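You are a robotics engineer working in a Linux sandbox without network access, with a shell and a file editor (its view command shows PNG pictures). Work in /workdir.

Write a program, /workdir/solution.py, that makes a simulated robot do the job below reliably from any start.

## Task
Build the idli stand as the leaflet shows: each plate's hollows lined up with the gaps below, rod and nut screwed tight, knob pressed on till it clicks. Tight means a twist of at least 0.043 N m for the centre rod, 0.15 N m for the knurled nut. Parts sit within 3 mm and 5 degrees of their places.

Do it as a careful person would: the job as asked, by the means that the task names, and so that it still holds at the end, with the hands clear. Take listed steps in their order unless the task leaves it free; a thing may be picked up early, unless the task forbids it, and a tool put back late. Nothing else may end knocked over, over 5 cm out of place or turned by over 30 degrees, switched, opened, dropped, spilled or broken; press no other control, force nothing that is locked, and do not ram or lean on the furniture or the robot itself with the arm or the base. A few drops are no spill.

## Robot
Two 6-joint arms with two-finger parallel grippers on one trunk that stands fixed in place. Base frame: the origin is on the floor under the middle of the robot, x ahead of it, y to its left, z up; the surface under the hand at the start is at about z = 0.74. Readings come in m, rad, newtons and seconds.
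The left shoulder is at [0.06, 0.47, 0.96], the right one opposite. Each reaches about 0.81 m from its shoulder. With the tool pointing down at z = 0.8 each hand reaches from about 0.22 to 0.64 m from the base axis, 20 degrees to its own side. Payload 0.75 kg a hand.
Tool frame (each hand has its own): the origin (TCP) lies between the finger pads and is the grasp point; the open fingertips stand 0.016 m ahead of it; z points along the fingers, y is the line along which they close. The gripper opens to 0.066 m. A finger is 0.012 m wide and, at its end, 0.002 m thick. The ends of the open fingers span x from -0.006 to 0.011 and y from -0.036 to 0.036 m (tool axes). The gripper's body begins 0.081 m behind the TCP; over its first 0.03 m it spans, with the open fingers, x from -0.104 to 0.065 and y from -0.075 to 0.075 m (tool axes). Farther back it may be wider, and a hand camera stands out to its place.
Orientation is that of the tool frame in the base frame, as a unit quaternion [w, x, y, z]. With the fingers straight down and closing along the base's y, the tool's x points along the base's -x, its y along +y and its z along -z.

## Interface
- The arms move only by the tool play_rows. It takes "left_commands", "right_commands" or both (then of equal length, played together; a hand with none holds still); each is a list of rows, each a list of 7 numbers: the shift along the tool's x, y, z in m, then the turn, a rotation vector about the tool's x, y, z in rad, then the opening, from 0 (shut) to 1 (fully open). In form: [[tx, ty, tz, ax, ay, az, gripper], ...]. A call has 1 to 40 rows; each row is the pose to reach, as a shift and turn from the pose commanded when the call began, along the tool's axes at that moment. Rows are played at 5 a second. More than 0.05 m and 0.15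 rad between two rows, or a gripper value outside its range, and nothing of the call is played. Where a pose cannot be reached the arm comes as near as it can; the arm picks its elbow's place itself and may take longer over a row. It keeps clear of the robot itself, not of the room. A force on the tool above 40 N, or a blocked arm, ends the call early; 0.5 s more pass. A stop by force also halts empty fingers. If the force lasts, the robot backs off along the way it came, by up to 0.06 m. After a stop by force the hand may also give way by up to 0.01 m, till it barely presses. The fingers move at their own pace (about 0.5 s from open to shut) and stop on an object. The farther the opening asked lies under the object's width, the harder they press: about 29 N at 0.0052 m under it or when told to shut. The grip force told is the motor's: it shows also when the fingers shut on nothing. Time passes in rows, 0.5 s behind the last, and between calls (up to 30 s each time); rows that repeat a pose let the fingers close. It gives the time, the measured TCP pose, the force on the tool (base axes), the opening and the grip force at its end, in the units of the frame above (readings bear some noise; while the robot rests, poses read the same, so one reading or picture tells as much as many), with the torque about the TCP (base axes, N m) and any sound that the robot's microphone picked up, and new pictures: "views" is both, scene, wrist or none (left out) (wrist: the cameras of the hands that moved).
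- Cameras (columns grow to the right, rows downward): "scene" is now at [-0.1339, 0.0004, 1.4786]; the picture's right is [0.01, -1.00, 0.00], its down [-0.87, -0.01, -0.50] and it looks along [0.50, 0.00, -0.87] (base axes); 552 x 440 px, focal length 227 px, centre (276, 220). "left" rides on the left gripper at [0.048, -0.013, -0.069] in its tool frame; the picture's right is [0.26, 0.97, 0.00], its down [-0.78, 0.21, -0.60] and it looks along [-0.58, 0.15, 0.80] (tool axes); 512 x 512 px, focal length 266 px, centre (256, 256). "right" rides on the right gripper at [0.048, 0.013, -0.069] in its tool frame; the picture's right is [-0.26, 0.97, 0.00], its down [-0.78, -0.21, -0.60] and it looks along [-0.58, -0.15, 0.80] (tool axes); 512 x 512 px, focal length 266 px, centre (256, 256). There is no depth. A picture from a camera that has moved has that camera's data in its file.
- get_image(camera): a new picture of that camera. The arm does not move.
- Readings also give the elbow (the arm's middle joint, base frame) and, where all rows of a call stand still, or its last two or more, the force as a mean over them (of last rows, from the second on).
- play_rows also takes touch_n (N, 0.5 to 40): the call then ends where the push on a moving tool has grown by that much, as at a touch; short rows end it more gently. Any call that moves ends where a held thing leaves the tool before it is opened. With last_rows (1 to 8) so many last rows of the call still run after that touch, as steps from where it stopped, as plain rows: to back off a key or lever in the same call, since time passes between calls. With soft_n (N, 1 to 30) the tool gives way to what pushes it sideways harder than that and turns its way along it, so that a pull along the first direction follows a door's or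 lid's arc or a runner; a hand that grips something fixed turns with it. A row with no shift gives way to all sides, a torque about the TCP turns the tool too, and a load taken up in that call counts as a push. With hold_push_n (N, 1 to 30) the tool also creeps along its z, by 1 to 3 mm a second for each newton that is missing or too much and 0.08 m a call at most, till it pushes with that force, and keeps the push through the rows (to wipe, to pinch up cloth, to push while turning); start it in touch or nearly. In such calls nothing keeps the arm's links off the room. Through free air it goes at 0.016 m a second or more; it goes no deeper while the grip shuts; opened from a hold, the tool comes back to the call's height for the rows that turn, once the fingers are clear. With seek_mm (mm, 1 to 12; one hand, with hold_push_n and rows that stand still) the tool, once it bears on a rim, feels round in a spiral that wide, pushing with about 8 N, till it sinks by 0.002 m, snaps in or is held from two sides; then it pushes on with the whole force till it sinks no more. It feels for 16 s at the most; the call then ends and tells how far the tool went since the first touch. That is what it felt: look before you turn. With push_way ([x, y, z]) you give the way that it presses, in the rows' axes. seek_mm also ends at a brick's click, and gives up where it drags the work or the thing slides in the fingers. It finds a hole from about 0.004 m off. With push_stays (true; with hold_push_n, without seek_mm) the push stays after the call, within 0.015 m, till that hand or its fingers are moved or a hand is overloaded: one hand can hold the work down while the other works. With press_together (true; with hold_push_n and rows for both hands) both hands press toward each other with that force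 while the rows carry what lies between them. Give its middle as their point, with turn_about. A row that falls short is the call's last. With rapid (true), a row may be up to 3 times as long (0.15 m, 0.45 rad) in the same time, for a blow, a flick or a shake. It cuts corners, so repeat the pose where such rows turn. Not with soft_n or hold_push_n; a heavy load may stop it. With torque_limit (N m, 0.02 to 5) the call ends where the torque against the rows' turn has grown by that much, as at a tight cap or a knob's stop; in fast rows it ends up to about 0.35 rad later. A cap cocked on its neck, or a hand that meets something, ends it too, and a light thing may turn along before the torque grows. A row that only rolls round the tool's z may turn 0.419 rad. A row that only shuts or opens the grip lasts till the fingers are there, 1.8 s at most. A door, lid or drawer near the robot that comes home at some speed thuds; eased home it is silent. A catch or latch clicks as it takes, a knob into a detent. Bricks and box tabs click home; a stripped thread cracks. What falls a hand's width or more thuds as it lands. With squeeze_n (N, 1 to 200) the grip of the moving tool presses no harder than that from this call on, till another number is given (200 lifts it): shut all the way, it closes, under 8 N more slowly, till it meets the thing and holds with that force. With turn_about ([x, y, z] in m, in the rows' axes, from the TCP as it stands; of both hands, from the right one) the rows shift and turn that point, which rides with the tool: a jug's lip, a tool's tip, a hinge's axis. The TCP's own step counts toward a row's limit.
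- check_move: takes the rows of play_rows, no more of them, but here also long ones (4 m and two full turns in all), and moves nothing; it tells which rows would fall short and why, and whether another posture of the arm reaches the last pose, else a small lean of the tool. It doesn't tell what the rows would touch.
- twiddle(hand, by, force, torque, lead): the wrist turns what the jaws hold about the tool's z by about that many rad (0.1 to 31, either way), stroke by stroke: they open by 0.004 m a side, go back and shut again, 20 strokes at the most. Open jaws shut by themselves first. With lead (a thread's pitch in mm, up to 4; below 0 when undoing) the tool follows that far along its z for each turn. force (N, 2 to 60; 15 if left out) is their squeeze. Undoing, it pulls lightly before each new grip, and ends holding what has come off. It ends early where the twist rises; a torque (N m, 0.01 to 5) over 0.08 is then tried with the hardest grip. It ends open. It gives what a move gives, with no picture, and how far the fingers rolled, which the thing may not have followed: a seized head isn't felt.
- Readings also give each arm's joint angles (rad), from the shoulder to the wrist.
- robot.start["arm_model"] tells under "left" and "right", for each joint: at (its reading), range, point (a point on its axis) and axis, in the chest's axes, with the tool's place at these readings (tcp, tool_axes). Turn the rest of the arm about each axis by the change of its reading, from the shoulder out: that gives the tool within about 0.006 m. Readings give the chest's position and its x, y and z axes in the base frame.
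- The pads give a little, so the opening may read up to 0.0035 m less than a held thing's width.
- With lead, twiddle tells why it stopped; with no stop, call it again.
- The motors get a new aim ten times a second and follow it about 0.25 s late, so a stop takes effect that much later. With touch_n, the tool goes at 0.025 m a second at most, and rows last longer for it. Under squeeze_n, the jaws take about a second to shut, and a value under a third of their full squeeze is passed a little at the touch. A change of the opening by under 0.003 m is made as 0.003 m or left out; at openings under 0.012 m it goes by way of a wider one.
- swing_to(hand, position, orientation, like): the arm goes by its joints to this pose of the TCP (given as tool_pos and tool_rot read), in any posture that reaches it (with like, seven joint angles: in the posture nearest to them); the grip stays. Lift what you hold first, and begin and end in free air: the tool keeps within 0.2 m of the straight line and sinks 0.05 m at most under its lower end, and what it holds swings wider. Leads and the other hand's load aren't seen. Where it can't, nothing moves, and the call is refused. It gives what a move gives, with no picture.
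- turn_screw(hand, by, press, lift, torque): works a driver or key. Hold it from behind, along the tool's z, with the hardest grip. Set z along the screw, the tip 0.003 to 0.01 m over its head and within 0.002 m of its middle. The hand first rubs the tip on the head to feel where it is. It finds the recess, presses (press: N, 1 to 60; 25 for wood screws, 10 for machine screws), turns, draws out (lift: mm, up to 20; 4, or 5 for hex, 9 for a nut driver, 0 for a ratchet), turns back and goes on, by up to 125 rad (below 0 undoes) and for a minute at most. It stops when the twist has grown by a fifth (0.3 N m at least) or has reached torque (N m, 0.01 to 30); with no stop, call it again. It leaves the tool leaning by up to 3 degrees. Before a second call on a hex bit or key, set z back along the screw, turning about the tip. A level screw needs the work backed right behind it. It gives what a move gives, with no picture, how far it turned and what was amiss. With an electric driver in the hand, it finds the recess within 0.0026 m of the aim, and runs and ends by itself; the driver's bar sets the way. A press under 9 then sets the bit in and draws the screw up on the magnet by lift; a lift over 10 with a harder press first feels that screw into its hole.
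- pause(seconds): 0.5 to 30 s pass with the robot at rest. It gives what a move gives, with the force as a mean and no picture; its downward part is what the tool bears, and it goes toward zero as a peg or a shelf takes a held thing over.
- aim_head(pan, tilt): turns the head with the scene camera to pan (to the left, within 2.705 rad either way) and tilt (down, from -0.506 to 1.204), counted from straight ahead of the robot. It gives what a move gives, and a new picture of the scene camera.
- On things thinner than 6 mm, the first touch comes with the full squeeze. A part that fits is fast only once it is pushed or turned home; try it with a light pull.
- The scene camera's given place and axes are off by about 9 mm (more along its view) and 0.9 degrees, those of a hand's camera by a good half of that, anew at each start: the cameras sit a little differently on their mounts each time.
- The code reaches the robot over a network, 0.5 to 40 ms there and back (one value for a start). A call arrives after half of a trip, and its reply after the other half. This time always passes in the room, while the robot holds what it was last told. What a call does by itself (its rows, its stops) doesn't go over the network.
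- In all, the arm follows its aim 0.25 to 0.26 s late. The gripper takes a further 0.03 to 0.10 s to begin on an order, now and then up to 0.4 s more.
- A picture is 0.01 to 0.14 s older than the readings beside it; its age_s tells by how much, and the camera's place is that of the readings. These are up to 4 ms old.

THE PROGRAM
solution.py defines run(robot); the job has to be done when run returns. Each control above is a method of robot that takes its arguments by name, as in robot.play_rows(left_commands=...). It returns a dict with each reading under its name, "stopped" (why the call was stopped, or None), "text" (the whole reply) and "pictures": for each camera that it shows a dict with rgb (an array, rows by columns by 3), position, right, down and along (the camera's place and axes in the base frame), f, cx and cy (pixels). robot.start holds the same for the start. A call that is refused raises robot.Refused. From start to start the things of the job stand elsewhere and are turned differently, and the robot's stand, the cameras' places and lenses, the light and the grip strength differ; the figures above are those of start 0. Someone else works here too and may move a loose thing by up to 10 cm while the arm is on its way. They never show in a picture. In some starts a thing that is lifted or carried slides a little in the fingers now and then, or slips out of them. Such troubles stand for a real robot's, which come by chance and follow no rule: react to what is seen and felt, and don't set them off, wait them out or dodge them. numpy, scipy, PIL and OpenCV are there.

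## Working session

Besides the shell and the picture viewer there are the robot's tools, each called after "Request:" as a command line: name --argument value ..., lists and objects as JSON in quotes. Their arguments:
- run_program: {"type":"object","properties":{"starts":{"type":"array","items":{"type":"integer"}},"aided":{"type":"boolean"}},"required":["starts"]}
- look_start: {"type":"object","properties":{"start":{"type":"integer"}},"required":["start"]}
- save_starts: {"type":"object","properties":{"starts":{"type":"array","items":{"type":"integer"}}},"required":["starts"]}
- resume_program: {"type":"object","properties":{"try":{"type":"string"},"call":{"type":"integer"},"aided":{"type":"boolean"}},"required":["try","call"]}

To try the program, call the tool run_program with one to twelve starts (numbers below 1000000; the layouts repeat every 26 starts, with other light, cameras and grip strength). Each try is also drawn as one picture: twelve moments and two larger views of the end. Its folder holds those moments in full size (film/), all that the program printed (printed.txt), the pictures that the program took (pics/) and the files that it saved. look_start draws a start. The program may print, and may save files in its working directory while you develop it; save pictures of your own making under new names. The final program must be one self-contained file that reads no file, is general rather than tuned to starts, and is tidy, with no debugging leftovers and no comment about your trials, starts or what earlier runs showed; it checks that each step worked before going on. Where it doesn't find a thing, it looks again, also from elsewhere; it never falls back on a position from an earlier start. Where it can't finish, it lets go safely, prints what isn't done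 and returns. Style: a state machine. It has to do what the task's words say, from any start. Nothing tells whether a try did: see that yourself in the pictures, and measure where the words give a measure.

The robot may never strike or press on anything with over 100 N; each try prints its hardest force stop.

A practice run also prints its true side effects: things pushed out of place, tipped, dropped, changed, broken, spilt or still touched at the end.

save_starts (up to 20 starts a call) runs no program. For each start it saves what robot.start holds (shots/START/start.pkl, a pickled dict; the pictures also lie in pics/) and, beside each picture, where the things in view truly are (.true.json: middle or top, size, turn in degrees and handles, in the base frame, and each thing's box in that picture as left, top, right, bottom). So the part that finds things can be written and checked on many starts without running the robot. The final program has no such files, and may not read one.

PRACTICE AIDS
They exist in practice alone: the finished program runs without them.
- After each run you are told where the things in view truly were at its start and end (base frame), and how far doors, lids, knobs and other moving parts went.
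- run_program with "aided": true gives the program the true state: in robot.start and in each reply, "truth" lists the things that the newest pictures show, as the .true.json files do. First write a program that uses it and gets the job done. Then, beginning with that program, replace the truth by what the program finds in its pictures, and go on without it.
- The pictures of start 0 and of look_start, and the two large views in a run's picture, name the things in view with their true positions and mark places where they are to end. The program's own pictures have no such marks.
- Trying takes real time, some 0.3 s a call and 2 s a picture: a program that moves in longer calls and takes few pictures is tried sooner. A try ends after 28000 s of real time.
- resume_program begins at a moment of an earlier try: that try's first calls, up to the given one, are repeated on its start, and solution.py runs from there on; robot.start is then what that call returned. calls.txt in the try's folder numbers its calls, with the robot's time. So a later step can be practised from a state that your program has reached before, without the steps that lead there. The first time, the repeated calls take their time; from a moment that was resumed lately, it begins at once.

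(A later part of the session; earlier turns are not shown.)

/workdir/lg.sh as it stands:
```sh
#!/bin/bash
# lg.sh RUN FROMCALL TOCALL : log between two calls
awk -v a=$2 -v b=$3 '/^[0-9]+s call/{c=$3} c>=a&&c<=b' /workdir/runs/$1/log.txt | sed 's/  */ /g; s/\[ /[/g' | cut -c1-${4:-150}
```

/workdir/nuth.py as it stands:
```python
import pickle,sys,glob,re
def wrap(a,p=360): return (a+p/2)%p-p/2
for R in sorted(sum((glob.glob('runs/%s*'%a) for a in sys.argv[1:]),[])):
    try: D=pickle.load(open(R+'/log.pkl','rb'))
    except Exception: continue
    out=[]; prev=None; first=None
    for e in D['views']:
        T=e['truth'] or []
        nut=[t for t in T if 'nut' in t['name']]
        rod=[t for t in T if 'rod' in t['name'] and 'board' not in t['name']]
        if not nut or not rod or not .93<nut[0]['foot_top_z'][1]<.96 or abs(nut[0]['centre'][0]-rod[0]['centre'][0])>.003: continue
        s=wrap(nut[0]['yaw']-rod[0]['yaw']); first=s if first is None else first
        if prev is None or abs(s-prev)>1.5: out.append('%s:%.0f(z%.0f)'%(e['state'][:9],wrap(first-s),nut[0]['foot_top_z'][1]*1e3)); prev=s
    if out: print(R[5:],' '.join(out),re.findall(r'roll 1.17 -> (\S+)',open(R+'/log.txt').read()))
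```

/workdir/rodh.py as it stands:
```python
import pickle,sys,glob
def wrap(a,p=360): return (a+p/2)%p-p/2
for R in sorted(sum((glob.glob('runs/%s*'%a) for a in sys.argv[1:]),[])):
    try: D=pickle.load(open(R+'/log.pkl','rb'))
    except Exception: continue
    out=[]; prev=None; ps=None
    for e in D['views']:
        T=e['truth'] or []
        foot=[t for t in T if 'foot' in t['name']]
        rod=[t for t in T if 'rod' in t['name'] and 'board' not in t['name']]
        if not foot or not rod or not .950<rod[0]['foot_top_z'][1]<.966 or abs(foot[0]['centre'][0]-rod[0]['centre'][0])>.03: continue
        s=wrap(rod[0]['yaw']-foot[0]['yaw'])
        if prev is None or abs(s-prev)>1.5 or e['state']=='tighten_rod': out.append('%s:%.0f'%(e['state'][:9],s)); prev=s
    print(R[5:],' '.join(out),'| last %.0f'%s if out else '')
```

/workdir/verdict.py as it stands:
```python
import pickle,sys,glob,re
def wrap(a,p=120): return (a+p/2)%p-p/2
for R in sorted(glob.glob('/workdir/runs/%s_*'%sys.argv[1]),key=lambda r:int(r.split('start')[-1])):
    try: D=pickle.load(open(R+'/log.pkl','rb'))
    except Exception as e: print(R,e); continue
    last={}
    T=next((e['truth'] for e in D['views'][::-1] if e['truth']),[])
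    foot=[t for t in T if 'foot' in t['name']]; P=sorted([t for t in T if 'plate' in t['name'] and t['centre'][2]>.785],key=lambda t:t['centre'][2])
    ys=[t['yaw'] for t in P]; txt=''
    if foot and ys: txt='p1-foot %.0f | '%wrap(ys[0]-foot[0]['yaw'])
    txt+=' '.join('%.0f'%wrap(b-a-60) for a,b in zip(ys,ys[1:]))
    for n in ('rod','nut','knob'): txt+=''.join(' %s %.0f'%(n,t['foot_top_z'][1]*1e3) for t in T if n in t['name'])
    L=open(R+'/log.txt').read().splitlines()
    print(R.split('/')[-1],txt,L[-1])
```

Request:
run_program --starts '[79,83,85,86,87,90,91,93,94,97,98,127]' --aided true

```text
start 79: the program ran to its end; ended at 1931 s after 1052 calls; force stops 0; side effects: none; picture: runs/062_start79/film.png
truly, at the start (base frame, m): three-legged stand foot middle [0.514, 0.028, 0.766], turned 179.0 degrees; idli plate middle [0.529, 0.4, 0.764], turned -80.0 degrees; spacer sleeve middle [0.316, 0.208, 0.759], turned -3.0 degrees; idli plate middle [0.357, 0.394, 0.764], turned -15.0 degrees; spacer sleeve middle [0.301, 0.123, 0.759], turned -98.0 degrees; idli plate middle [0.52, 0.225, 0.764], turned -50.0 degrees; spacer sleeve middle [0.4, -0.172, 0.759], turned 3.0 degrees; idli plate middle [0.568, -0.307, 0.764], turned -109.0 degrees; spacer sleeve middle [0.322, 0.074, 0.759], turned 135.0 degrees; idli plate middle [0.326, -0.38, 0.761], turned -146.0 degrees; spacer sleeve middle [0.338, 0.013, 0.759], turned -91.0 degrees; wide washer middle [0.447, -0.086, 0.763], turned -90.0 degrees; centre rod middle [0.345, 0.174, 0.845], turned -90.0 degrees; knurled nut middle [0.625, -0.114, 0.752], turned -57.0 degrees; black lifting knob middle [0.374, -0.08, 0.765], turned -37.0 degrees; green work board middle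 [0.446, 0.049, 0.755], turned -90.0 degrees
truly, at the end (base frame, m): three-legged stand foot middle [0.439, 0.105, 0.766], turned 167.0 degrees; idli plate middle [0.437, 0.092, 0.819], turned -135.0 degrees; idli plate middle [0.437, 0.092, 0.875], turned 104.0 degrees; idli plate middle [0.436, 0.093, 0.791], turned 165.0 degrees; spacer sleeve middle [0.437, 0.093, 0.922], turned -113.0 degrees; idli plate middle [0.437, 0.093, 0.847], turned 45.0 degrees; idli plate middle [0.437, 0.093, 0.903], turned -77.0 degrees; knurled nut middle [0.437, 0.093, 0.938], turned -90.0 degrees; black lifting knob middle [0.437, 0.093, 0.96], turned -19.0 degrees
  !! c811 b13 THREAD: the nut doesn't go down the rod
  !! c861 b13 THREAD: there is no way to place the nut
END built 15 calls 1052 pics 105 clock 1931 cpu 311 mem 238

start 83: the program ran to its end; ended at 1662 s after 865 calls; force stops 0; side effects: none; picture: runs/062_start83/film.png
truly, at the start (base frame, m): three-legged stand foot middle [0.522, 0.0, 0.766], turned -90.0 degrees; idli plate middle [0.581, 0.35, 0.764], turned -80.0 degrees; spacer sleeve middle [0.34, 0.187, 0.759], turned 167.0 degrees; idli plate middle [0.409, 0.345, 0.764], turned -15.0 degrees; spacer sleeve middle [0.444, -0.112, 0.759], turned -3.0 degrees; idli plate middle [0.57, 0.175, 0.764], turned -50.0 degrees; spacer sleeve middle [0.354, -0.219, 0.759], turned -42.0 degrees; idli plate middle [0.631, -0.293, 0.764], turned 26.0 degrees; spacer sleeve middle [0.45, -0.182, 0.759], turned -5.0 degrees; idli plate middle [0.409, -0.345, 0.764], turned -65.0 degrees; spacer sleeve middle [0.407, -0.041, 0.759], turned -14.0 degrees; wide washer middle [0.495, -0.135, 0.763], turned -90.0 degrees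; centre rod middle [0.395, 0.125, 0.845], turned -90.0 degrees; knurled nut middle [0.338, -0.009, 0.758], turned -13.0 degrees; black lifting knob middle [0.552, -0.125, 0.765], turned -114.0 degrees; green work board middle [0.495, 0.0, 0.755], turned -90.0 degrees
truly, at the end (base frame, m): three-legged stand foot middle [0.42, 0.055, 0.766], turned 15.0 degrees; idli plate middle [0.417, 0.067, 0.819], turned 75.0 degrees; idli plate middle [0.417, 0.067, 0.903], turned -105.0 degrees; idli plate middle [0.417, 0.067, 0.791], turned -105.0 degrees; spacer sleeve middle [0.417, 0.067, 0.922], turned -123.0 degrees; idli plate middle [0.417, 0.068, 0.847], turned 14.0 degrees; idli plate middle [0.417, 0.068, 0.875], turned -165.0 degrees; knurled nut middle [0.417, 0.067, 0.938], turned -152.0 degrees; black lifting knob middle [0.417, 0.067, 0.96], turned -159.0 degrees
END built 15 calls 865 pics 92 clock 1662 cpu 290 mem 238

start 85: the program ran to its end; ended at 1717 s after 891 calls; force stops 0; side effects: none; picture: runs/062_start85/film.png
truly, at the start (base frame, m): three-legged stand foot middle [0.472, -0.1, 0.766], turned -90.0 degrees; idli plate middle [0.531, 0.25, 0.764], turned -80.0 degrees; spacer sleeve middle [0.388, -0.038, 0.759], turned -95.0 degrees; idli plate middle [0.359, 0.245, 0.764], turned -15.0 degrees; spacer sleeve middle [0.289, 0.111, 0.759], turned -27.0 degrees; idli plate middle [0.52, 0.075, 0.764], turned -50.0 degrees; spacer sleeve middle [0.309, 0.034, 0.759], turned 44.0 degrees; idli plate middle [0.514, -0.5, 0.764], turned -164.0 degrees; spacer sleeve middle [0.261, -0.188, 0.748], turned 94.0 degrees; idli plate middle [0.338, -0.456, 0.764], turned -1.0 degrees; spacer sleeve middle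 [0.582, -0.269, 0.759], turned -163.0 degrees; wide washer middle [0.445, -0.235, 0.763], turned -90.0 degrees; centre rod middle [0.345, 0.025, 0.845], turned -90.0 degrees; knurled nut middle [0.525, -0.202, 0.758], turned -20.0 degrees; black lifting knob middle [0.323, -0.075, 0.765], turned -68.0 degrees; green work board middle [0.445, -0.1, 0.755], turned -90.0 degrees
truly, at the end (base frame, m): three-legged stand foot middle [0.432, -0.146, 0.766], turned -58.0 degrees; idli plate middle [0.443, -0.14, 0.875], turned -118.0 degrees; idli plate middle [0.443, -0.14, 0.903], turned -178.0 degrees; spacer sleeve middle [0.443, -0.14, 0.922], turned 76.0 degrees; idli plate middle [0.443, -0.14, 0.791], turned -57.0 degrees; idli plate middle [0.443, -0.14, 0.819], turned -118.0 degrees; idli plate middle [0.443, -0.14, 0.847], turned -179.0 degrees; centre rod middle [0.443, -0.139, 0.865], turned -109.0 degrees; knurled nut middle [0.443, -0.139, 0.938], turned -33.0 degrees; black lifting knob middle [0.443, -0.139, 0.96], turned 32.0 degrees
  !! c602 b11 PICK: the sleeve is not where it was
END built 15 calls 891 pics 113 clock 1717 cpu 299 mem 238

start 86: the program ran to its end; ended at 1597 s after 863 calls; force stops 0; side effects: none; picture: runs/062_start86/film.png
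truly, at the start (base frame, m): three-legged stand foot middle [0.466, -0.089, 0.766], turned -6.0 degrees; idli plate middle [0.625, 0.277, 0.764], turned -80.0 degrees; spacer sleeve middle [0.351, 0.11, 0.748], turned 90.0 degrees; idli plate middle [0.453, 0.271, 0.764], turned -15.0 degrees; spacer sleeve middle [0.547, 0.101, 0.759], turned -138.0 degrees; idli plate middle [0.634, -0.075, 0.764], turned 93.0 degrees; spacer sleeve middle [0.406, -0.004, 0.759], turned 66.0 degrees; idli plate middle [0.665, -0.459, 0.764], turned 23.0 degrees; idli plate middle [0.428, -0.456, 0.764], turned -64.0 degrees; centre rod middle [0.439, 0.051, 0.845], turned -90.0 degrees; knurled nut middle [0.646, -0.316, 0.758], turned 120.0 degrees; black lifting knob middle [0.482, -0.322, 0.765], turned 95.0 degrees; green work board middle [0.54, -0.073, 0.755], turned -90.0 degrees
truly, at the end (base frame, m): three-legged stand foot middle [0.416, -0.128, 0.766], turned -30.0 degrees; idli plate middle [0.423, -0.117, 0.875], turned -90.0 degrees; idli plate middle [0.422, -0.117, 0.847], turned -151.0 degrees; spacer sleeve middle [0.422, -0.117, 0.922], turned -82.0 degrees; idli plate middle [0.423, -0.117, 0.791], turned -30.0 degrees; idli plate middle [0.423, -0.117, 0.819], turned -90.0 degrees; idli plate middle [0.423, -0.117, 0.903], turned -31.0 degrees; centre rod middle [0.422, -0.117, 0.865], turned -77.0 degrees; knurled nut middle [0.422, -0.117, 0.938], turned 111.0 degrees; black lifting knob middle [0.422, -0.117, 0.96], turned 118.0 degrees
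END built 15 calls 863 pics 94 clock 1597 cpu 267 mem 238

start 87: the program ran to its end; ended at 1790 s after 927 calls; force stops 0; side effects: none; picture: runs/062_start87/film.png
truly, at the start (base frame, m): three-legged stand foot middle [0.501, -0.016, 0.766], turned -100.0 degrees; idli plate middle [0.583, 0.364, 0.764], turned -80.0 degrees; spacer sleeve middle [0.642, 0.176, 0.759], turned 179.0 degrees; idli plate middle [0.393, 0.365, 0.764], turned -70.0 degrees; spacer sleeve middle [0.388, -0.016, 0.759], turned -44.0 degrees; idli plate middle [0.532, 0.179, 0.764], turned -2.0 degrees; spacer sleeve middle [0.428, 0.222, 0.759], turned 133.0 degrees; idli plate middle [0.648, -0.272, 0.763], turned -65.0 degrees; spacer sleeve middle [0.443, -0.133, 0.759], turned 149.0 degrees; idli plate middle [0.395, -0.398, 0.763], turned -71.0 degrees; spacer sleeve middle [0.31, -0.024, 0.747], turned -143.0 degrees; wide washer middle [0.499, -0.121, 0.763], turned -90.0 degrees; centre rod middle [0.398, 0.138, 0.845], turned -90.0 degrees; knurled nut middle [0.315, -0.189, 0.754], turned 89.0 degrees; black lifting knob middle [0.632, 0.009, 0.765], turned -96.0 degrees; green work board middle [0.499, 0.014, 0.755], turned -90.0 degrees
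truly, at the end (base frame, m): three-legged stand foot middle [0.368, 0.073, 0.766], turned -32.0 degrees; idli plate middle [0.374, 0.084, 0.819], turned -92.0 degrees; spacer sleeve middle [0.375, 0.084, 0.922], turned -61.0 degrees; idli plate middle [0.375, 0.084, 0.875], turned -94.0 degrees; idli plate middle [0.375, 0.084, 0.791], turned -31.0 degrees; idli plate middle [0.374, 0.085, 0.847], turned -34.0 degrees; idli plate middle [0.375, 0.084, 0.903], turned -153.0 degrees; knurled nut middle [0.374, 0.084, 0.938], turned -174.0 degrees; black lifting knob middle [0.374, 0.084, 0.96], turned -71.0 degrees
END built 15 calls 927 pics 100 clock 1790 cpu 298 mem 238

start 90: the program ran to its end; ended at 1642 s after 841 calls; force stops 0; side effects: none; picture: runs/062_start90/film.png
truly, at the start (base frame, m): three-legged stand foot middle [0.546, -0.136, 0.766], turned -172.0 degrees; idli plate middle [0.54, 0.344, 0.761], turned 0.0 degrees; spacer sleeve middle [0.339, 0.099, 0.759], turned -179.0 degrees; idli plate middle [0.333, 0.278, 0.764], turned -104.0 degrees; spacer sleeve middle [0.262, 0.088, 0.748], turned 87.0 degrees; idli plate middle [0.52, 0.075, 0.764], turned -50.0 degrees; idli plate middle [0.621, -0.353, 0.758], turned -142.0 degrees; idli plate middle [0.327, -0.534, 0.762], turned 159.0 degrees; spacer sleeve middle [0.378, -0.271, 0.759], turned 75.0 degrees; wide washer middle [0.445, -0.235, 0.763], turned -90.0 degrees; centre rod middle [0.345, 0.025, 0.845], turned -90.0 degrees; knurled nut middle [0.463, -0.35, 0.758], turned 127.0 degrees; black lifting knob middle [0.331, -0.174, 0.765], turned 138.0 degrees; green work board middle [0.445, -0.1, 0.755], turned -90.0 degrees
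truly, at the end (base frame, m): three-legged stand foot middle [0.323, -0.034, 0.766], turned -152.0 degrees; idli plate middle [0.329, -0.045, 0.819], turned 27.0 degrees; idli plate middle [0.329, -0.045, 0.875], turned 148.0 degrees; idli plate middle [0.328, -0.045, 0.791], turned -152.0 degrees; idli plate middle [0.329, -0.045, 0.847], turned -32.0 degrees; spacer sleeve middle [0.329, -0.045, 0.922], turned 123.0 degrees; idli plate middle [0.329, -0.045, 0.903], turned -32.0 degrees; spacer sleeve middle [0.329, -0.045, 0.894], turned 15.0 degrees; wide washer middle [0.329, -0.045, 0.931], turned -58.0 degrees; centre rod middle [0.329, -0.045, 0.865], turned -93.0 degrees; knurled nut middle [0.329, -0.045, 0.938], turned 127.0 degrees; black lifting knob middle [0.329, -0.045, 0.96], turned 50.0 degrees
END built 15 calls 841 pics 96 clock 1642 cpu 320 mem 239

start 91: the program ran to its end; ended at 1591 s after 827 calls; force stops 0; side effects: none; picture: runs/062_start91/film.png
truly, at the start (base frame, m): three-legged stand foot middle [0.571, 0.066, 0.766], turned 177.0 degrees; idli plate middle [0.581, 0.45, 0.764], turned -80.0 degrees; spacer sleeve middle [0.311, 0.16, 0.747], turned 148.0 degrees; idli plate middle [0.409, 0.445, 0.764], turned -15.0 degrees; spacer sleeve middle [0.329, 0.269, 0.759], turned -44.0 degrees; idli plate middle [0.57, 0.275, 0.764], turned -50.0 degrees; spacer sleeve middle [0.342, 0.219, 0.759], turned 90.0 degrees; idli plate middle [0.661, -0.245, 0.761], turned 78.0 degrees; spacer sleeve middle [0.455, -0.086, 0.759], turned -71.0 degrees; idli plate middle [0.444, -0.287, 0.764], turned 27.0 degrees; spacer sleeve middle [0.45, -0.027, 0.759], turned 146.0 degrees; wide washer middle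 [0.495, -0.035, 0.763], turned -90.0 degrees; centre rod middle [0.395, 0.225, 0.845], turned -90.0 degrees; knurled nut middle [0.339, -0.055, 0.758], turned 169.0 degrees; black lifting knob middle [0.338, 0.08, 0.765], turned 75.0 degrees; green work board middle [0.495, 0.1, 0.755], turned -90.0 degrees
truly, at the end (base frame, m): three-legged stand foot middle [0.437, 0.128, 0.766], turned -113.0 degrees; idli plate middle [0.449, 0.123, 0.819], turned 66.0 degrees; idli plate middle [0.449, 0.123, 0.847], turned 5.0 degrees; idli plate middle [0.449, 0.123, 0.791], turned -114.0 degrees; idli plate middle [0.449, 0.123, 0.903], turned 126.0 degrees; spacer sleeve middle [0.449, 0.123, 0.922], turned -54.0 degrees; idli plate middle [0.449, 0.123, 0.875], turned -174.0 degrees; knurled nut middle [0.448, 0.123, 0.938], turned 133.0 degrees; black lifting knob middle [0.448, 0.123, 0.96], turned -11.0 degrees
END built 15 calls 827 pics 93 clock 1591 cpu 292 mem 238

start 93: the program ran to its end; ended at 1857 s after 950 calls; force stops 0; side effects: none; picture: runs/062_start93/film.png
truly, at the start (base frame, m): three-legged stand foot middle [0.472, 0.0, 0.766], turned -90.0 degrees; idli plate middle [0.531, 0.35, 0.764], turned -80.0 degrees; spacer sleeve middle [0.393, -0.054, 0.759], turned 37.0 degrees; idli plate middle [0.348, 0.421, 0.762], turned -92.0 degrees; spacer sleeve middle [0.282, 0.146, 0.759], turned 2.0 degrees; idli plate middle [0.52, 0.175, 0.764], turned -50.0 degrees; spacer sleeve middle [0.303, 0.07, 0.759], turned -55.0 degrees; idli plate middle [0.575, -0.327, 0.764], turned 0.0 degrees; spacer sleeve middle [0.586, -0.057, 0.759], turned -89.0 degrees; idli plate middle [0.383, -0.326, 0.764], turned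 92.0 degrees; wide washer middle [0.445, -0.135, 0.763], turned -90.0 degrees; centre rod middle [0.345, 0.125, 0.845], turned -90.0 degrees; knurled nut middle [0.63, -0.068, 0.746], turned -29.0 degrees; black lifting knob middle [0.399, -0.16, 0.765], turned -146.0 degrees; green work board middle [0.445, 0.0, 0.755], turned -90.0 degrees
truly, at the end (base frame, m): three-legged stand foot middle [0.389, 0.066, 0.766], turned -73.0 degrees; idli plate middle [0.401, 0.07, 0.819], turned -134.0 degrees; idli plate middle [0.402, 0.07, 0.903], turned 165.0 degrees; idli plate middle [0.402, 0.07, 0.791], turned -73.0 degrees; idli plate middle [0.402, 0.07, 0.847], turned -73.0 degrees; spacer sleeve middle [0.402, 0.07, 0.922], turned -132.0 degrees; idli plate middle [0.402, 0.07, 0.875], turned -134.0 degrees; knurled nut middle [0.401, 0.07, 0.938], turned -15.0 degrees; black lifting knob middle [0.401, 0.07, 0.96], turned 117.0 degrees
  !! c82 b0 PICK: the foot is not where it was
END built 15 calls 950 pics 115 clock 1857 cpu 340 mem 240

start 94: the program ran to its end; ended at 1704 s after 889 calls; force stops 0; side effects: none; picture: runs/062_start94/film.png
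truly, at the start (base frame, m): three-legged stand foot middle [0.528, 0.029, 0.766], turned 24.0 degrees; idli plate middle [0.531, 0.4, 0.764], turned -80.0 degrees; spacer sleeve middle [0.312, 0.193, 0.759], turned -59.0 degrees; idli plate middle [0.359, 0.395, 0.764], turned -15.0 degrees; spacer sleeve middle [0.264, -0.032, 0.747], turned 2.0 degrees; idli plate middle [0.52, 0.225, 0.764], turned -50.0 degrees; spacer sleeve middle [0.526, -0.183, 0.759], turned 69.0 degrees; idli plate middle [0.606, -0.302, 0.762], turned -94.0 degrees; spacer sleeve middle [0.562, -0.093, 0.759], turned 92.0 degrees; idli plate middle [0.334, -0.31, 0.764], turned -177.0 degrees; spacer sleeve middle [0.317, -0.082, 0.759], turned 96.0 degrees; wide washer middle [0.445, -0.085, 0.763], turned -90.0 degrees; centre rod middle [0.345, 0.175, 0.845], turned -90.0 degrees; knurled nut middle [0.515, -0.124, 0.758], turned 71.0 degrees; black lifting knob middle [0.667, -0.111, 0.753], turned 144.0 degrees; green work board middle [0.445, 0.05, 0.755], turned -90.0 degrees
truly, at the end (base frame, m): three-legged stand foot middle [0.378, 0.076, 0.766], turned 110.0 degrees; idli plate middle [0.366, 0.071, 0.819], turned 50.0 degrees; idli plate middle [0.367, 0.071, 0.875], turned 169.0 degrees; idli plate middle [0.366, 0.071, 0.791], turned 111.0 degrees; idli plate middle [0.367, 0.071, 0.847], turned -11.0 degrees; spacer sleeve middle [0.367, 0.071, 0.922], turned -179.0 degrees; idli plate middle [0.367, 0.071, 0.903], turned 109.0 degrees; knurled nut middle [0.366, 0.071, 0.938], turned 6.0 degrees; black lifting knob middle [0.366, 0.071, 0.96], turned -23.0 degrees
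END built 15 calls 889 pics 100 clock 1704 cpu 297 mem 238

start 97: the program ran to its end; ended at 1774 s after 900 calls; force stops 0; side effects: none; picture: runs/062_start97/film.png
truly, at the start (base frame, m): three-legged stand foot middle [0.509, -0.022, 0.766], turned -70.0 degrees; idli plate middle [0.582, 0.357, 0.764], turned -80.0 degrees; spacer sleeve middle [0.317, -0.026, 0.747], turned -161.0 degrees; idli plate middle [0.41, 0.35, 0.764], turned -15.0 degrees; spacer sleeve middle [0.369, 0.206, 0.759], turned 57.0 degrees; idli plate middle [0.56, 0.152, 0.764], turned -96.0 degrees; spacer sleeve middle [0.313, -0.111, 0.748], turned -91.0 degrees; idli plate middle [0.581, -0.379, 0.764], turned -2.0 degrees; spacer sleeve middle [0.387, 0.029, 0.759], turned 91.0 degrees; idli plate middle [0.38, -0.311, 0.764], turned -89.0 degrees; spacer sleeve middle [0.63, -0.108, 0.759], turned -110.0 degrees; wide washer middle [0.5, -0.129, 0.763], turned -90.0 degrees; centre rod middle [0.398, 0.13, 0.845], turned -90.0 degrees; knurled nut middle [0.644, -0.171, 0.758], turned -115.0 degrees; black lifting knob middle [0.386, -0.063, 0.765], turned -163.0 degrees; green work board middle [0.499, 0.006, 0.755], turned -90.0 degrees
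truly, at the end (base frame, m): three-legged stand foot middle [0.371, 0.055, 0.766], turned -30.0 degrees; idli plate middle [0.378, 0.066, 0.847], turned -151.0 degrees; spacer sleeve middle [0.378, 0.066, 0.922], turned -6.0 degrees; idli plate middle [0.378, 0.066, 0.903], turned -32.0 degrees; idli plate middle [0.378, 0.067, 0.791], turned -149.0 degrees; idli plate middle [0.378, 0.067, 0.819], turned -91.0 degrees; idli plate middle [0.378, 0.066, 0.875], turned 28.0 degrees; knurled nut middle [0.378, 0.066, 0.938], turned -158.0 degrees; black lifting knob middle [0.378, 0.066, 0.96], turned 113.0 degrees
END built 15 calls 900 pics 100 clock 1774 cpu 318 mem 239

start 98: the program ran to its end; ended at 1805 s after 911 calls; force stops 0; side effects: none; picture: runs/062_start98/film.png
truly, at the start (base frame, m): three-legged stand foot middle [0.539, -0.122, 0.766], turned 90.0 degrees; idli plate middle [0.62, 0.251, 0.764], turned -80.0 degrees; spacer sleeve middle [0.476, 0.053, 0.759], turned 74.0 degrees; idli plate middle [0.448, 0.245, 0.764], turned -15.0 degrees; spacer sleeve middle [0.357, -0.054, 0.748], turned -89.0 degrees; idli plate middle [0.61, 0.076, 0.764], turned -50.0 degrees; spacer sleeve middle [0.647, -0.316, 0.759], turned -19.0 degrees; idli plate middle [0.676, -0.453, 0.764], turned 174.0 degrees; spacer sleeve middle [0.455, -0.177, 0.759], turned -180.0 degrees; idli plate middle [0.422, -0.449, 0.764], turned -92.0 degrees; spacer sleeve middle [0.604, -0.212, 0.759], turned 19.0 degrees; wide washer middle [0.537, -0.235, 0.763], turned -90.0 degrees; centre rod middle [0.435, 0.025, 0.845], turned -90.0 degrees; knurled nut middle [0.433, -0.032, 0.758], turned 53.0 degrees; black lifting knob middle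 [0.666, -0.177, 0.765], turned 61.0 degrees; green work board middle [0.536, -0.1, 0.755], turned -90.0 degrees
truly, at the end (base frame, m): three-legged stand foot middle [0.429, -0.151, 0.766], turned 89.0 degrees; idli plate middle [0.417, -0.151, 0.875], turned -91.0 degrees; idli plate middle [0.416, -0.151, 0.847], turned 90.0 degrees; idli plate middle [0.416, -0.151, 0.903], turned -31.0 degrees; spacer sleeve middle [0.416, -0.151, 0.922], turned 50.0 degrees; idli plate middle [0.416, -0.151, 0.791], turned -150.0 degrees; idli plate middle [0.416, -0.15, 0.819], turned 149.0 degrees; centre rod middle [0.416, -0.151, 0.865], turned -100.0 degrees; knurled nut middle [0.416, -0.151, 0.938], turned 99.0 degrees; black lifting knob middle [0.416, -0.151, 0.96], turned 80.0 degrees
  !! c57 b0 PICK: the sleeve is not where it was
END built 15 calls 911 pics 117 clock 1805 cpu 316 mem 239

start 127: the program ran to its end; ended at 1949 s after 972 calls; force stops 0; side effects: none; picture: runs/062_start127/film.png
truly, at the start (base frame, m): three-legged stand foot middle [0.361, -0.074, 0.766], turned 87.0 degrees; idli plate middle [0.575, 0.313, 0.764], turned -80.0 degrees; spacer sleeve middle [0.3, 0.191, 0.748], turned 89.0 degrees; idli plate middle [0.403, 0.307, 0.764], turned -15.0 degrees; spacer sleeve middle [0.4, 0.047, 0.759], turned -171.0 degrees; idli plate middle [0.521, 0.117, 0.764], turned -177.0 degrees; spacer sleeve middle [0.422, -0.214, 0.759], turned -103.0 degrees; idli plate middle [0.665, -0.38, 0.761], turned 180.0 degrees; spacer sleeve middle [0.463, -0.067, 0.759], turned -63.0 degrees; idli plate middle [0.37, -0.396, 0.764], turned -142.0 degrees; spacer sleeve middle [0.423, -0.166, 0.759], turned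 87.0 degrees; wide washer middle [0.491, -0.173, 0.763], turned -90.0 degrees; centre rod middle [0.39, 0.087, 0.845], turned -90.0 degrees; knurled nut middle [0.528, 0.002, 0.758], turned 129.0 degrees; black lifting knob middle [0.553, -0.12, 0.765], turned 57.0 degrees; green work board middle [0.49, -0.038, 0.755], turned -90.0 degrees
truly, at the end (base frame, m): three-legged stand foot middle [0.385, -0.082, 0.766], turned 89.0 degrees; idli plate middle [0.373, -0.082, 0.791], turned 90.0 degrees; spacer sleeve middle [0.373, -0.082, 0.922], turned -18.0 degrees; idli plate middle [0.372, -0.082, 0.875], turned -92.0 degrees; idli plate middle [0.373, -0.082, 0.819], turned -91.0 degrees; idli plate middle [0.373, -0.082, 0.847], turned 88.0 degrees; idli plate middle [0.372, -0.082, 0.903], turned -151.0 degrees; wide washer middle [0.372, -0.082, 0.931], turned -48.0 degrees; centre rod middle [0.372, -0.082, 0.865], turned -79.0 degrees; knurled nut middle [0.372, -0.082, 0.938], turned 58.0 degrees; black lifting knob middle [0.372, -0.082, 0.96], turned 76.0 degrees
  !! c721 b13 PICK: the nut is not where it was
  !! c763 b13 PICK: no clear way for the right arm
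END built 15 calls 972 pics 138 clock 1949 cpu 339 mem 239
```

```bash
cd /workdir; cp -r src /tmp/src_062; mkdir -p bak; cp -r src bak/src_062; python3 verdict.py 062 | cut -c1-90; python3 rodh.py 062 | cut -c1-150; python3 nuth.py 062 | cut -c1-150; ./lg.sh 062_start79 700 930 200 | grep -v -E "^ pic|found (plate|sleeve)|travel miss" | head -120
```

```text
062_start79 p1-foot -2 | 0 0 -1 -1 rod 957 nut 944 knob 975 END built 15 calls 1052 pics 1
062_start83 p1-foot 0 | 0 -1 1 0 rod 957 nut 944 knob 975 END built 15 calls 865 pics 92 c
062_start85 p1-foot 1 | -1 -1 1 0 rod 957 nut 944 knob 975 END built 15 calls 891 pics 113
062_start86 p1-foot 0 | 0 -1 1 -1 rod 957 nut 944 knob 975 END built 15 calls 863 pics 94 
062_start87 p1-foot 1 | -1 -2 0 1 rod 957 nut 944 knob 975 END built 15 calls 927 pics 100
062_start90 p1-foot 0 | -1 1 0 0 rod 957 nut 944 knob 975 END built 15 calls 841 pics 96 c
062_start91 p1-foot -1 | 0 -1 1 0 rod 957 nut 944 knob 975 END built 15 calls 827 pics 93 
062_start93 p1-foot 0 | -1 1 -1 -1 rod 957 nut 944 knob 975 END built 15 calls 950 pics 11
062_start94 p1-foot 1 | -1 -1 0 0 rod 957 nut 944 knob 975 END built 15 calls 889 pics 100
062_start97 p1-foot 1 | -2 0 -1 0 rod 957 nut 944 knob 975 END built 15 calls 900 pics 100
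062_start98 p1-foot 1 | -1 1 -1 0 rod 957 nut 944 knob 975 END built 15 calls 911 pics 117
062_start127 p1-foot 1 | -1 -1 0 1 rod 957 nut 944 knob 975 END built 15 calls 972 pics 13
062_start127 screw:-169 tighten_r:-162 inspect:-168 | last -168
062_start79 screw:99 tighten_r:106 inspect:102 inspect:100 | last 100
062_start83 screw:-109 tighten_r:-105 inspect:-110 | last -111
062_start85 screw:-55 tighten_r:-39 inspect:-51 | last -51
062_start86 screw:-46 tighten_r:-32 inspect:-47 | last -47
062_start87 screw:-69 tighten_r:-53 inspect:-69 | last -68
062_start90 screw:59 tighten_r:71 inspect:59 | last 59
062_start91 screw:12 tighten_r:26 inspect:9 | last 9
062_start93 screw:-22 tighten_r:-15 inspect:-22 | last -22
062_start94 screw:152 tighten_r:156 inspect:150 | last 150
062_start97 screw:-69 tighten_r:-63 inspect:-69 | last -69
062_start98 screw:172 tighten_r:-179 inspect:171 | last 171
062_start127 inspect:0(z952) inspect:48(z944) ['-1.75', '-2.40']
062_start79 inspect:0(z952) inspect:61(z944) ['-1.67', '-2.74', '-2.72']
062_start83 inspect:0(z952) inspect:31(z944) ['-2.10', '-2.62']
062_start85 inspect:0(z952) inspect:26(z944) ['-2.14', '-2.63']
062_start86 inspect:0(z952) inspect:43(z944) ['-1.90', '-2.44']
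062_start87 inspect:0(z952) inspect:38(z944) ['-1.78', '-2.26']
062_start90 inspect:0(z952) inspect:40(z944) ['-1.92', '-2.49']
062_start91 inspect:0(z952) inspect:59(z944) ['-1.60', '-2.65']
062_start93 inspect:0(z952) inspect:57(z944) ['-1.50', '-2.40', '-2.38']
062_start94 inspect:0(z952) inspect:45(z944) ['-1.79', '-2.58']
062_start97 inspect:0(z952) inspect:52(z944) ['-1.60', '-2.62', '-2.60']
062_start98 inspect:0(z952) inspect:30(z944) ['-1.81', '-2.31']
1407s call 715 THREAD built 13
 hold [7.6 -0. 10.4] by [0.7 -0. 0.3] [-0. -1.4 0. ] m0.25 ERR [-1.9 0.9] tt153 z[0.968, 0.997]
 lower z965.7 True [-0. -0.7 -2.4] 775:-9/-3 978:-1/2 970:-3/2 967:1/3 967:1/3 963:0/3
 lower z952.7 False [0. 0.2 2. ] 962:1/1 959:0/1 956:-0/3 955:2/3 955:4/6
 lower z952.7 False [0.2 0.5 1.4] 954:5/5 954:7/6
 lower z952.7 False [0.6 1.1 1. ] 954:6/5 954:8/7
 lower z952.7 False [0.2 0.6 1.3] 954:6/6
 hold [3.4 0.1 11.3] by [-4.2 0.2 0.8] [-0.1 -16.6 0. ] m0.40 ERR [-2.4 0.6] tt154 z[0.965, 0.993]
 lower z966.6 True [0.3 -0.5 -0. ] 973:-2/2 967:-1/3
 lower z953.6 True [-2.3 0.7 -3.2] 965:2/3 960:-1/3 959:2/2 956:2/2 956:3/2 954:3/3 950:-2/3
 lower z946.1 True [-2.1 2. -1.8] 947:1/4 944:-1/3
 lower z957.1 True [-2.1 2. -12.8]
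 lower z946.1 True [-2.1 2. -1.8]
 lower z938.1 True [-2.2 1.7 0.3] 943:2/2 942:4/5 940:3/3 939:2/3 938:3/5
 hold [3.1 0.2 11.2] by [-0.4 0. -0.1] [-0. -1.5 -0. ] m0.30 ERR [-2.9 0.4] tt171 z[0.977, 0.996]
 lower z966.7 True [0.4 0.7 0.4] 977:-1/3 970:-1/3 970:4/2 967:2/2
 lower z953.7 False [0.6 0.1 4.7] 968:4/3 965:4/3 961:-1/-6 960:2/2 958:3/5 958:3/4 958:5/4 958:7/4 958:9/6
 lower z953.7 True [0.8 -0.1 -1. ] 954:2/3 953:2/5
 lower z946.2 False [0.5 0.3 1.6] 948:1/5 948:2/5 948:4/5 948:6/6
 lower z946.2 True [0.5 -0.4 -3.2]
 lower z957.2 True [0.5 -0.4 -14.2]
 lower z946.2 True [0.5 -0.4 -3.2]
 lower z938.2 True [0.9 0.1 0.3] 942:1/4 941:3/4 938:2/6
 hold [2.8 0.2 11.1] by [-0.3 0. -0.1] [-0. -1.1 -0. ] m0.28 ERR [-2.2 -0.6] tt173 z[0.98, 0.997]
 lower z966.7 True [-0.2 0.2 -1.5] 976:-4/1 973:2/2 968:-0/3 965:-1/2
 lower z953.7 True [0.7 0.4 -3. ] 965:2/3 962:3/2 959:-0/4 959:3/4 958:5/4 951:-1/5
 lower z946.2 False [0.9 0.6 1.6] 948:2/3 948:2/-1 948:4/4 948:6/4 948:8/7
 lower z946.2 False [1.1 0.5 1.2] 948:6/4 947:8/6
 lower z946.2 True [0.7 0.8 -4.7] 942:0/3
 lower z957.2 True [0.7 0.8 -15.7]
 lower z946.2 True [0.7 0.8 -4.7]
 lower z938.2 True [0.4 -0.2 -0.9] 937:-1/3
 !! c811 b13 THREAD: the nut doesn't go down the rod
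1530s call 811 RECOVER built 13
1530s call 811 SET_DOWN built 13
 hold [2.8 0.2 11.2] by [0. 0. 0.1] [-0. -1.1 -0. ] m0.28 ERR [0.7 0.4] tt84 z[0.79, 0.83]
 settle [-1.4 -1. 0.3] 0.1deg push 3 F 3
 lower z774.8 False [0.8 0.5 3.3] 779:1/3 778:2/8
 grip 42 z778.2 F[4.7 2.6 -1.6] Tz0.04 gap42.1 fg0.1
1552s call 822 CHOOSE built 13
 plan right nut [449.7 -229.9 766. ] y30 t90@-150 m0.00 pitch -1.43 cost 4.1 
1552s call 822 PICK built 13
 stand plate [434.9 93.8 909. ] y18 m0.68 ERR [-1.1 -0.2] dy1 tt0 z[0.891, 0.915] mis0.0
 saw nut [450.3 -227.5 765.4] y-54 t89@30 m0.57 ERR [1.3 2.5] tt90 z[0.746, 0.786]
 saw nut [449.6 -229.9 769.5] y-110 t96@29 m0.32 ERR [0.6 0.1] tt90 z[0.746, 0.786]
 settle [0.3 -1.2 -0.5] 0.3deg push -2 F 13
 settle [-0.4 0.2 -0.2] 0.2deg push -4 F 5
 grip 0 z781.0 F[-1.6 -0.8 -0.4] Tz-0.02 gap26.2 fg31.5
 tug z797.5 push -2
1582s call 842 THREAD built 13
 hold [-0.8 0. 12.1] by [-3.9 0. -1.5] [-0.5 17.8 -0.1] m0.34 ERR [-5.3 -0.1] tt5 z[0.981, 0.997]
 lower z969.3 True [-0.1 -0.4 -1.1] 798:-4/-2 989:-1/3 984:-0/2 977:-2/3 968:-3/3
 lower z956.3 False [-0.3 1.2 9.9] 966:1/3 966:3/5 966:6/6
 lower z956.3 False [-0.4 2. 9.6] 966:7/4 966:10/6
 lower z956.3 False [-1.2 1.4 9.9] 966:7/6
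 lower z956.3 False [-0.7 1.5 9.8] 966:7/5 966:10/6
 !! c861 b13 THREAD: there is no way to place the nut
1617s call 861 RECOVER built 13
1617s call 861 SET_DOWN built 13
 hold [3.2 -0.1 12.5] by [4. -0.1 0.5] [-0.2 -18.1 0. ] m0.50 ERR [-0.4 -1.2] tt66 z[0.786, 0.827]
 settle [-1.6 -0.1 -0.1] 0.0deg push -2 F 13
 lower z775.1 False [2.7 1.3 6.2] 781:2/5 781:5/11
 grip 42 z781.5 F[0.9 0.8 -0.5] Tz0.04 gap42.1 fg0.0
1635s call 870 CHOOSE built 13
 plan right nut [451.7 -229. 765.9] y30 t90@30 m0.00 pitch 1.04 cost 5.6 
1635s call 870 PICK built 13
 stand plate [435.3 93.9 909. ] y18 m0.68 ERR [-0.7 -0.1] dy1 tt0 z[0.891, 0.915] mis0.0
 saw nut [455.4 -227.9 767.5] y-45 t88@30 m0.62 ERR [2.4 1.1] tt90 z[0.746, 0.786]
 saw nut [455.2 -227. 764.2] y-60 t90@30 m0.65 ERR [2.2 2. ] tt90 z[0.746, 0.786]
 settle [0.1 -0.2 0.4] 0.5deg push -2 F 13
 settle [-0.6 -0.2 -1. ] 0.2deg push 1 F 7
 grip 0 z774.5 F[1.5 0.6 2.3] Tz0.05 gap26.2 fg31.8
 tug z789.0 push -2
1659s call 883 THREAD built 13
 hold [2.7 0. 13.5] by [0.3 0. 0.1] [0. -0.4 -0. ] m0.17 ERR [-0. 0.2] tt1 z[0.979, 0.992]
 lower z979.8 True [0.7 -0.9 -1.3] 789:-5/-2 988:-3/2 986:2/3 978:-2/1
 lower z966.8 True [-0. -0.1 0. ] 974:-1/2 972:1/-3 970:1/-3 967:-0/3
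 lower z959.3 True [0.2 -0.1 -1.2] 962:1/4 958:-1/1
 lower z970.3 True [0.2 -0.1 -12.2]
 lower z959.3 True [0.2 -0.1 -1.2]
 lower z951.3 False [1.3 0.5 4.8] 956:1/4 956:3/0 956:5/9
 grip 42 z956.6 F[-0.5 -0.9 0.3] Tz-0.05 gap42.1 fg0.1
1684s call 901 INSPECT built 14
 stand plate [435.2 93.4 908.9] y18 m0.70 ERR [-0.8 0.4] dy1 tt0 z[0.891, 0.915] mis0.0
1689s call 904 CHOOSE built 14
 plan right nut [455.2 -227. 764.2] y-60 t90@30 m0.65 pitch 1.04 cost 2.7 
1689s call 904 SCREW built 14
 stand plate [434.2 92.9 909.2] y18 m0.66 ERR [-1.8 -0.1] dy1 tt0 z[0.891, 0.915] mis0.0
 settle [1.2 -0.1 1.2] 0.3deg push -3 F 3
 grip 0 z958.4 F[9.8 -10.4 1. ] Tz-0.03 gap26.2 fg32.8
 settle [-0.1 -0.1 -0. ] 0.2deg push -0 F 4
 grip 0 z960.0 F[0.4 -1.1 0. ] Tz-0.01 gap26.2 fg32.7
 roll 5.40 -> 2.59 [434.8 92.9 957.1] F[-0.5 0.1 10.1] Tz0.03 gap26.2 fg31.8
 grip 38 z957.8 F[-4.2 3.8 -1.8] Tz-0.02 gap38.1 fg0.1
 settle [-0.6 -0.1 -0.9] 0.5deg push -3 F 5
 grip 0 z959.6 F[-1.8 1.6 -0.8] Tz0.02 gap26.7 fg31.6
 roll 5.40 -> 2.59 [434.8 92.9 957.7] F[-5.8 6.2 6. ] Tz0.02 gap26.7 fg32.3
 grip 38 z957.8 F[2. -2.2 0.6] Tz0.05 gap37.8 fg0.0
 settle [-0. 0.6 -0.6] 0.6deg push 2 F 13
 grip 0 z957.9 F[11.4 -11.6 4.9] Tz0.04 gap26.7 fg31.6
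 roll 5.40 -> 2.59 [435.2 92.7 956.4] F[3.1 -3.1 13.5] Tz0.04 gap26.7 fg31.9
 grip 38 z956.6 F[-0.8 1. -0.2] Tz0.00 gap37.8 fg0.0
 settle [-0.2 -0.4 1. ] 0.8deg push -1 F 11
 grip 0 z955.5 F[10.2 -11. 1.4] Tz0.01 gap26.2 fg32.1
 roll 5.40 -> 2.58 [434.4 93. 953.9] F[2.3 -2.8 10.2] Tz0.02 gap26.2 fg32.5
 grip 38 z954.2 F[-1.9 2.2 -1.5] Tz0.01 gap38.1 fg0.0
 settle [-0.1 0.5 0.6] 0.3deg push 2 F 19
 grip 0 z954.7 F[6.9 -7.6 0.3] Tz0.01 gap26.7 fg31.6
 roll 5.40 -> 2.59 [435.1 92.4 953. ] F[6. -5.6 11.8] Tz0.01 gap26.2 fg32.0
 grip 38 z953.0 F[2.5 -2.7 -0.2] Tz0.05 gap38.1 fg0.1
 settle [-0.3 0.5 -0.3] 0.6deg push 0 F 1
 grip 0 z954.4 F[0.2 -0.6 0.2] Tz-0.04 gap26.7 fg32.4
 roll 5.40 -> 2.59 [435.4 92.8 953.2] F[6. -6.5 12.8] Tz0.02 gap26.7 fg31.4
 grip 38 z950.9 F[7.1 -7.6 0.7] Tz0.03 gap37.8 fg0.0
 settle [0.5 -0.6 0.6] 0.5deg push -1 F 10
 grip 0 z952.6 F[10.3 -10.7 -0.2] Tz0.03 gap26.7 fg32.2
 roll 5.34 -> 2.53 [434.2 93.1 951.2] F[0.5 -1.6 10.3] Tz0.07 gap26.7 fg31.9
 grip 38 z950.8 F[5.4 -6.5 0.7] Tz0.03 gap37.5 fg0.0
```

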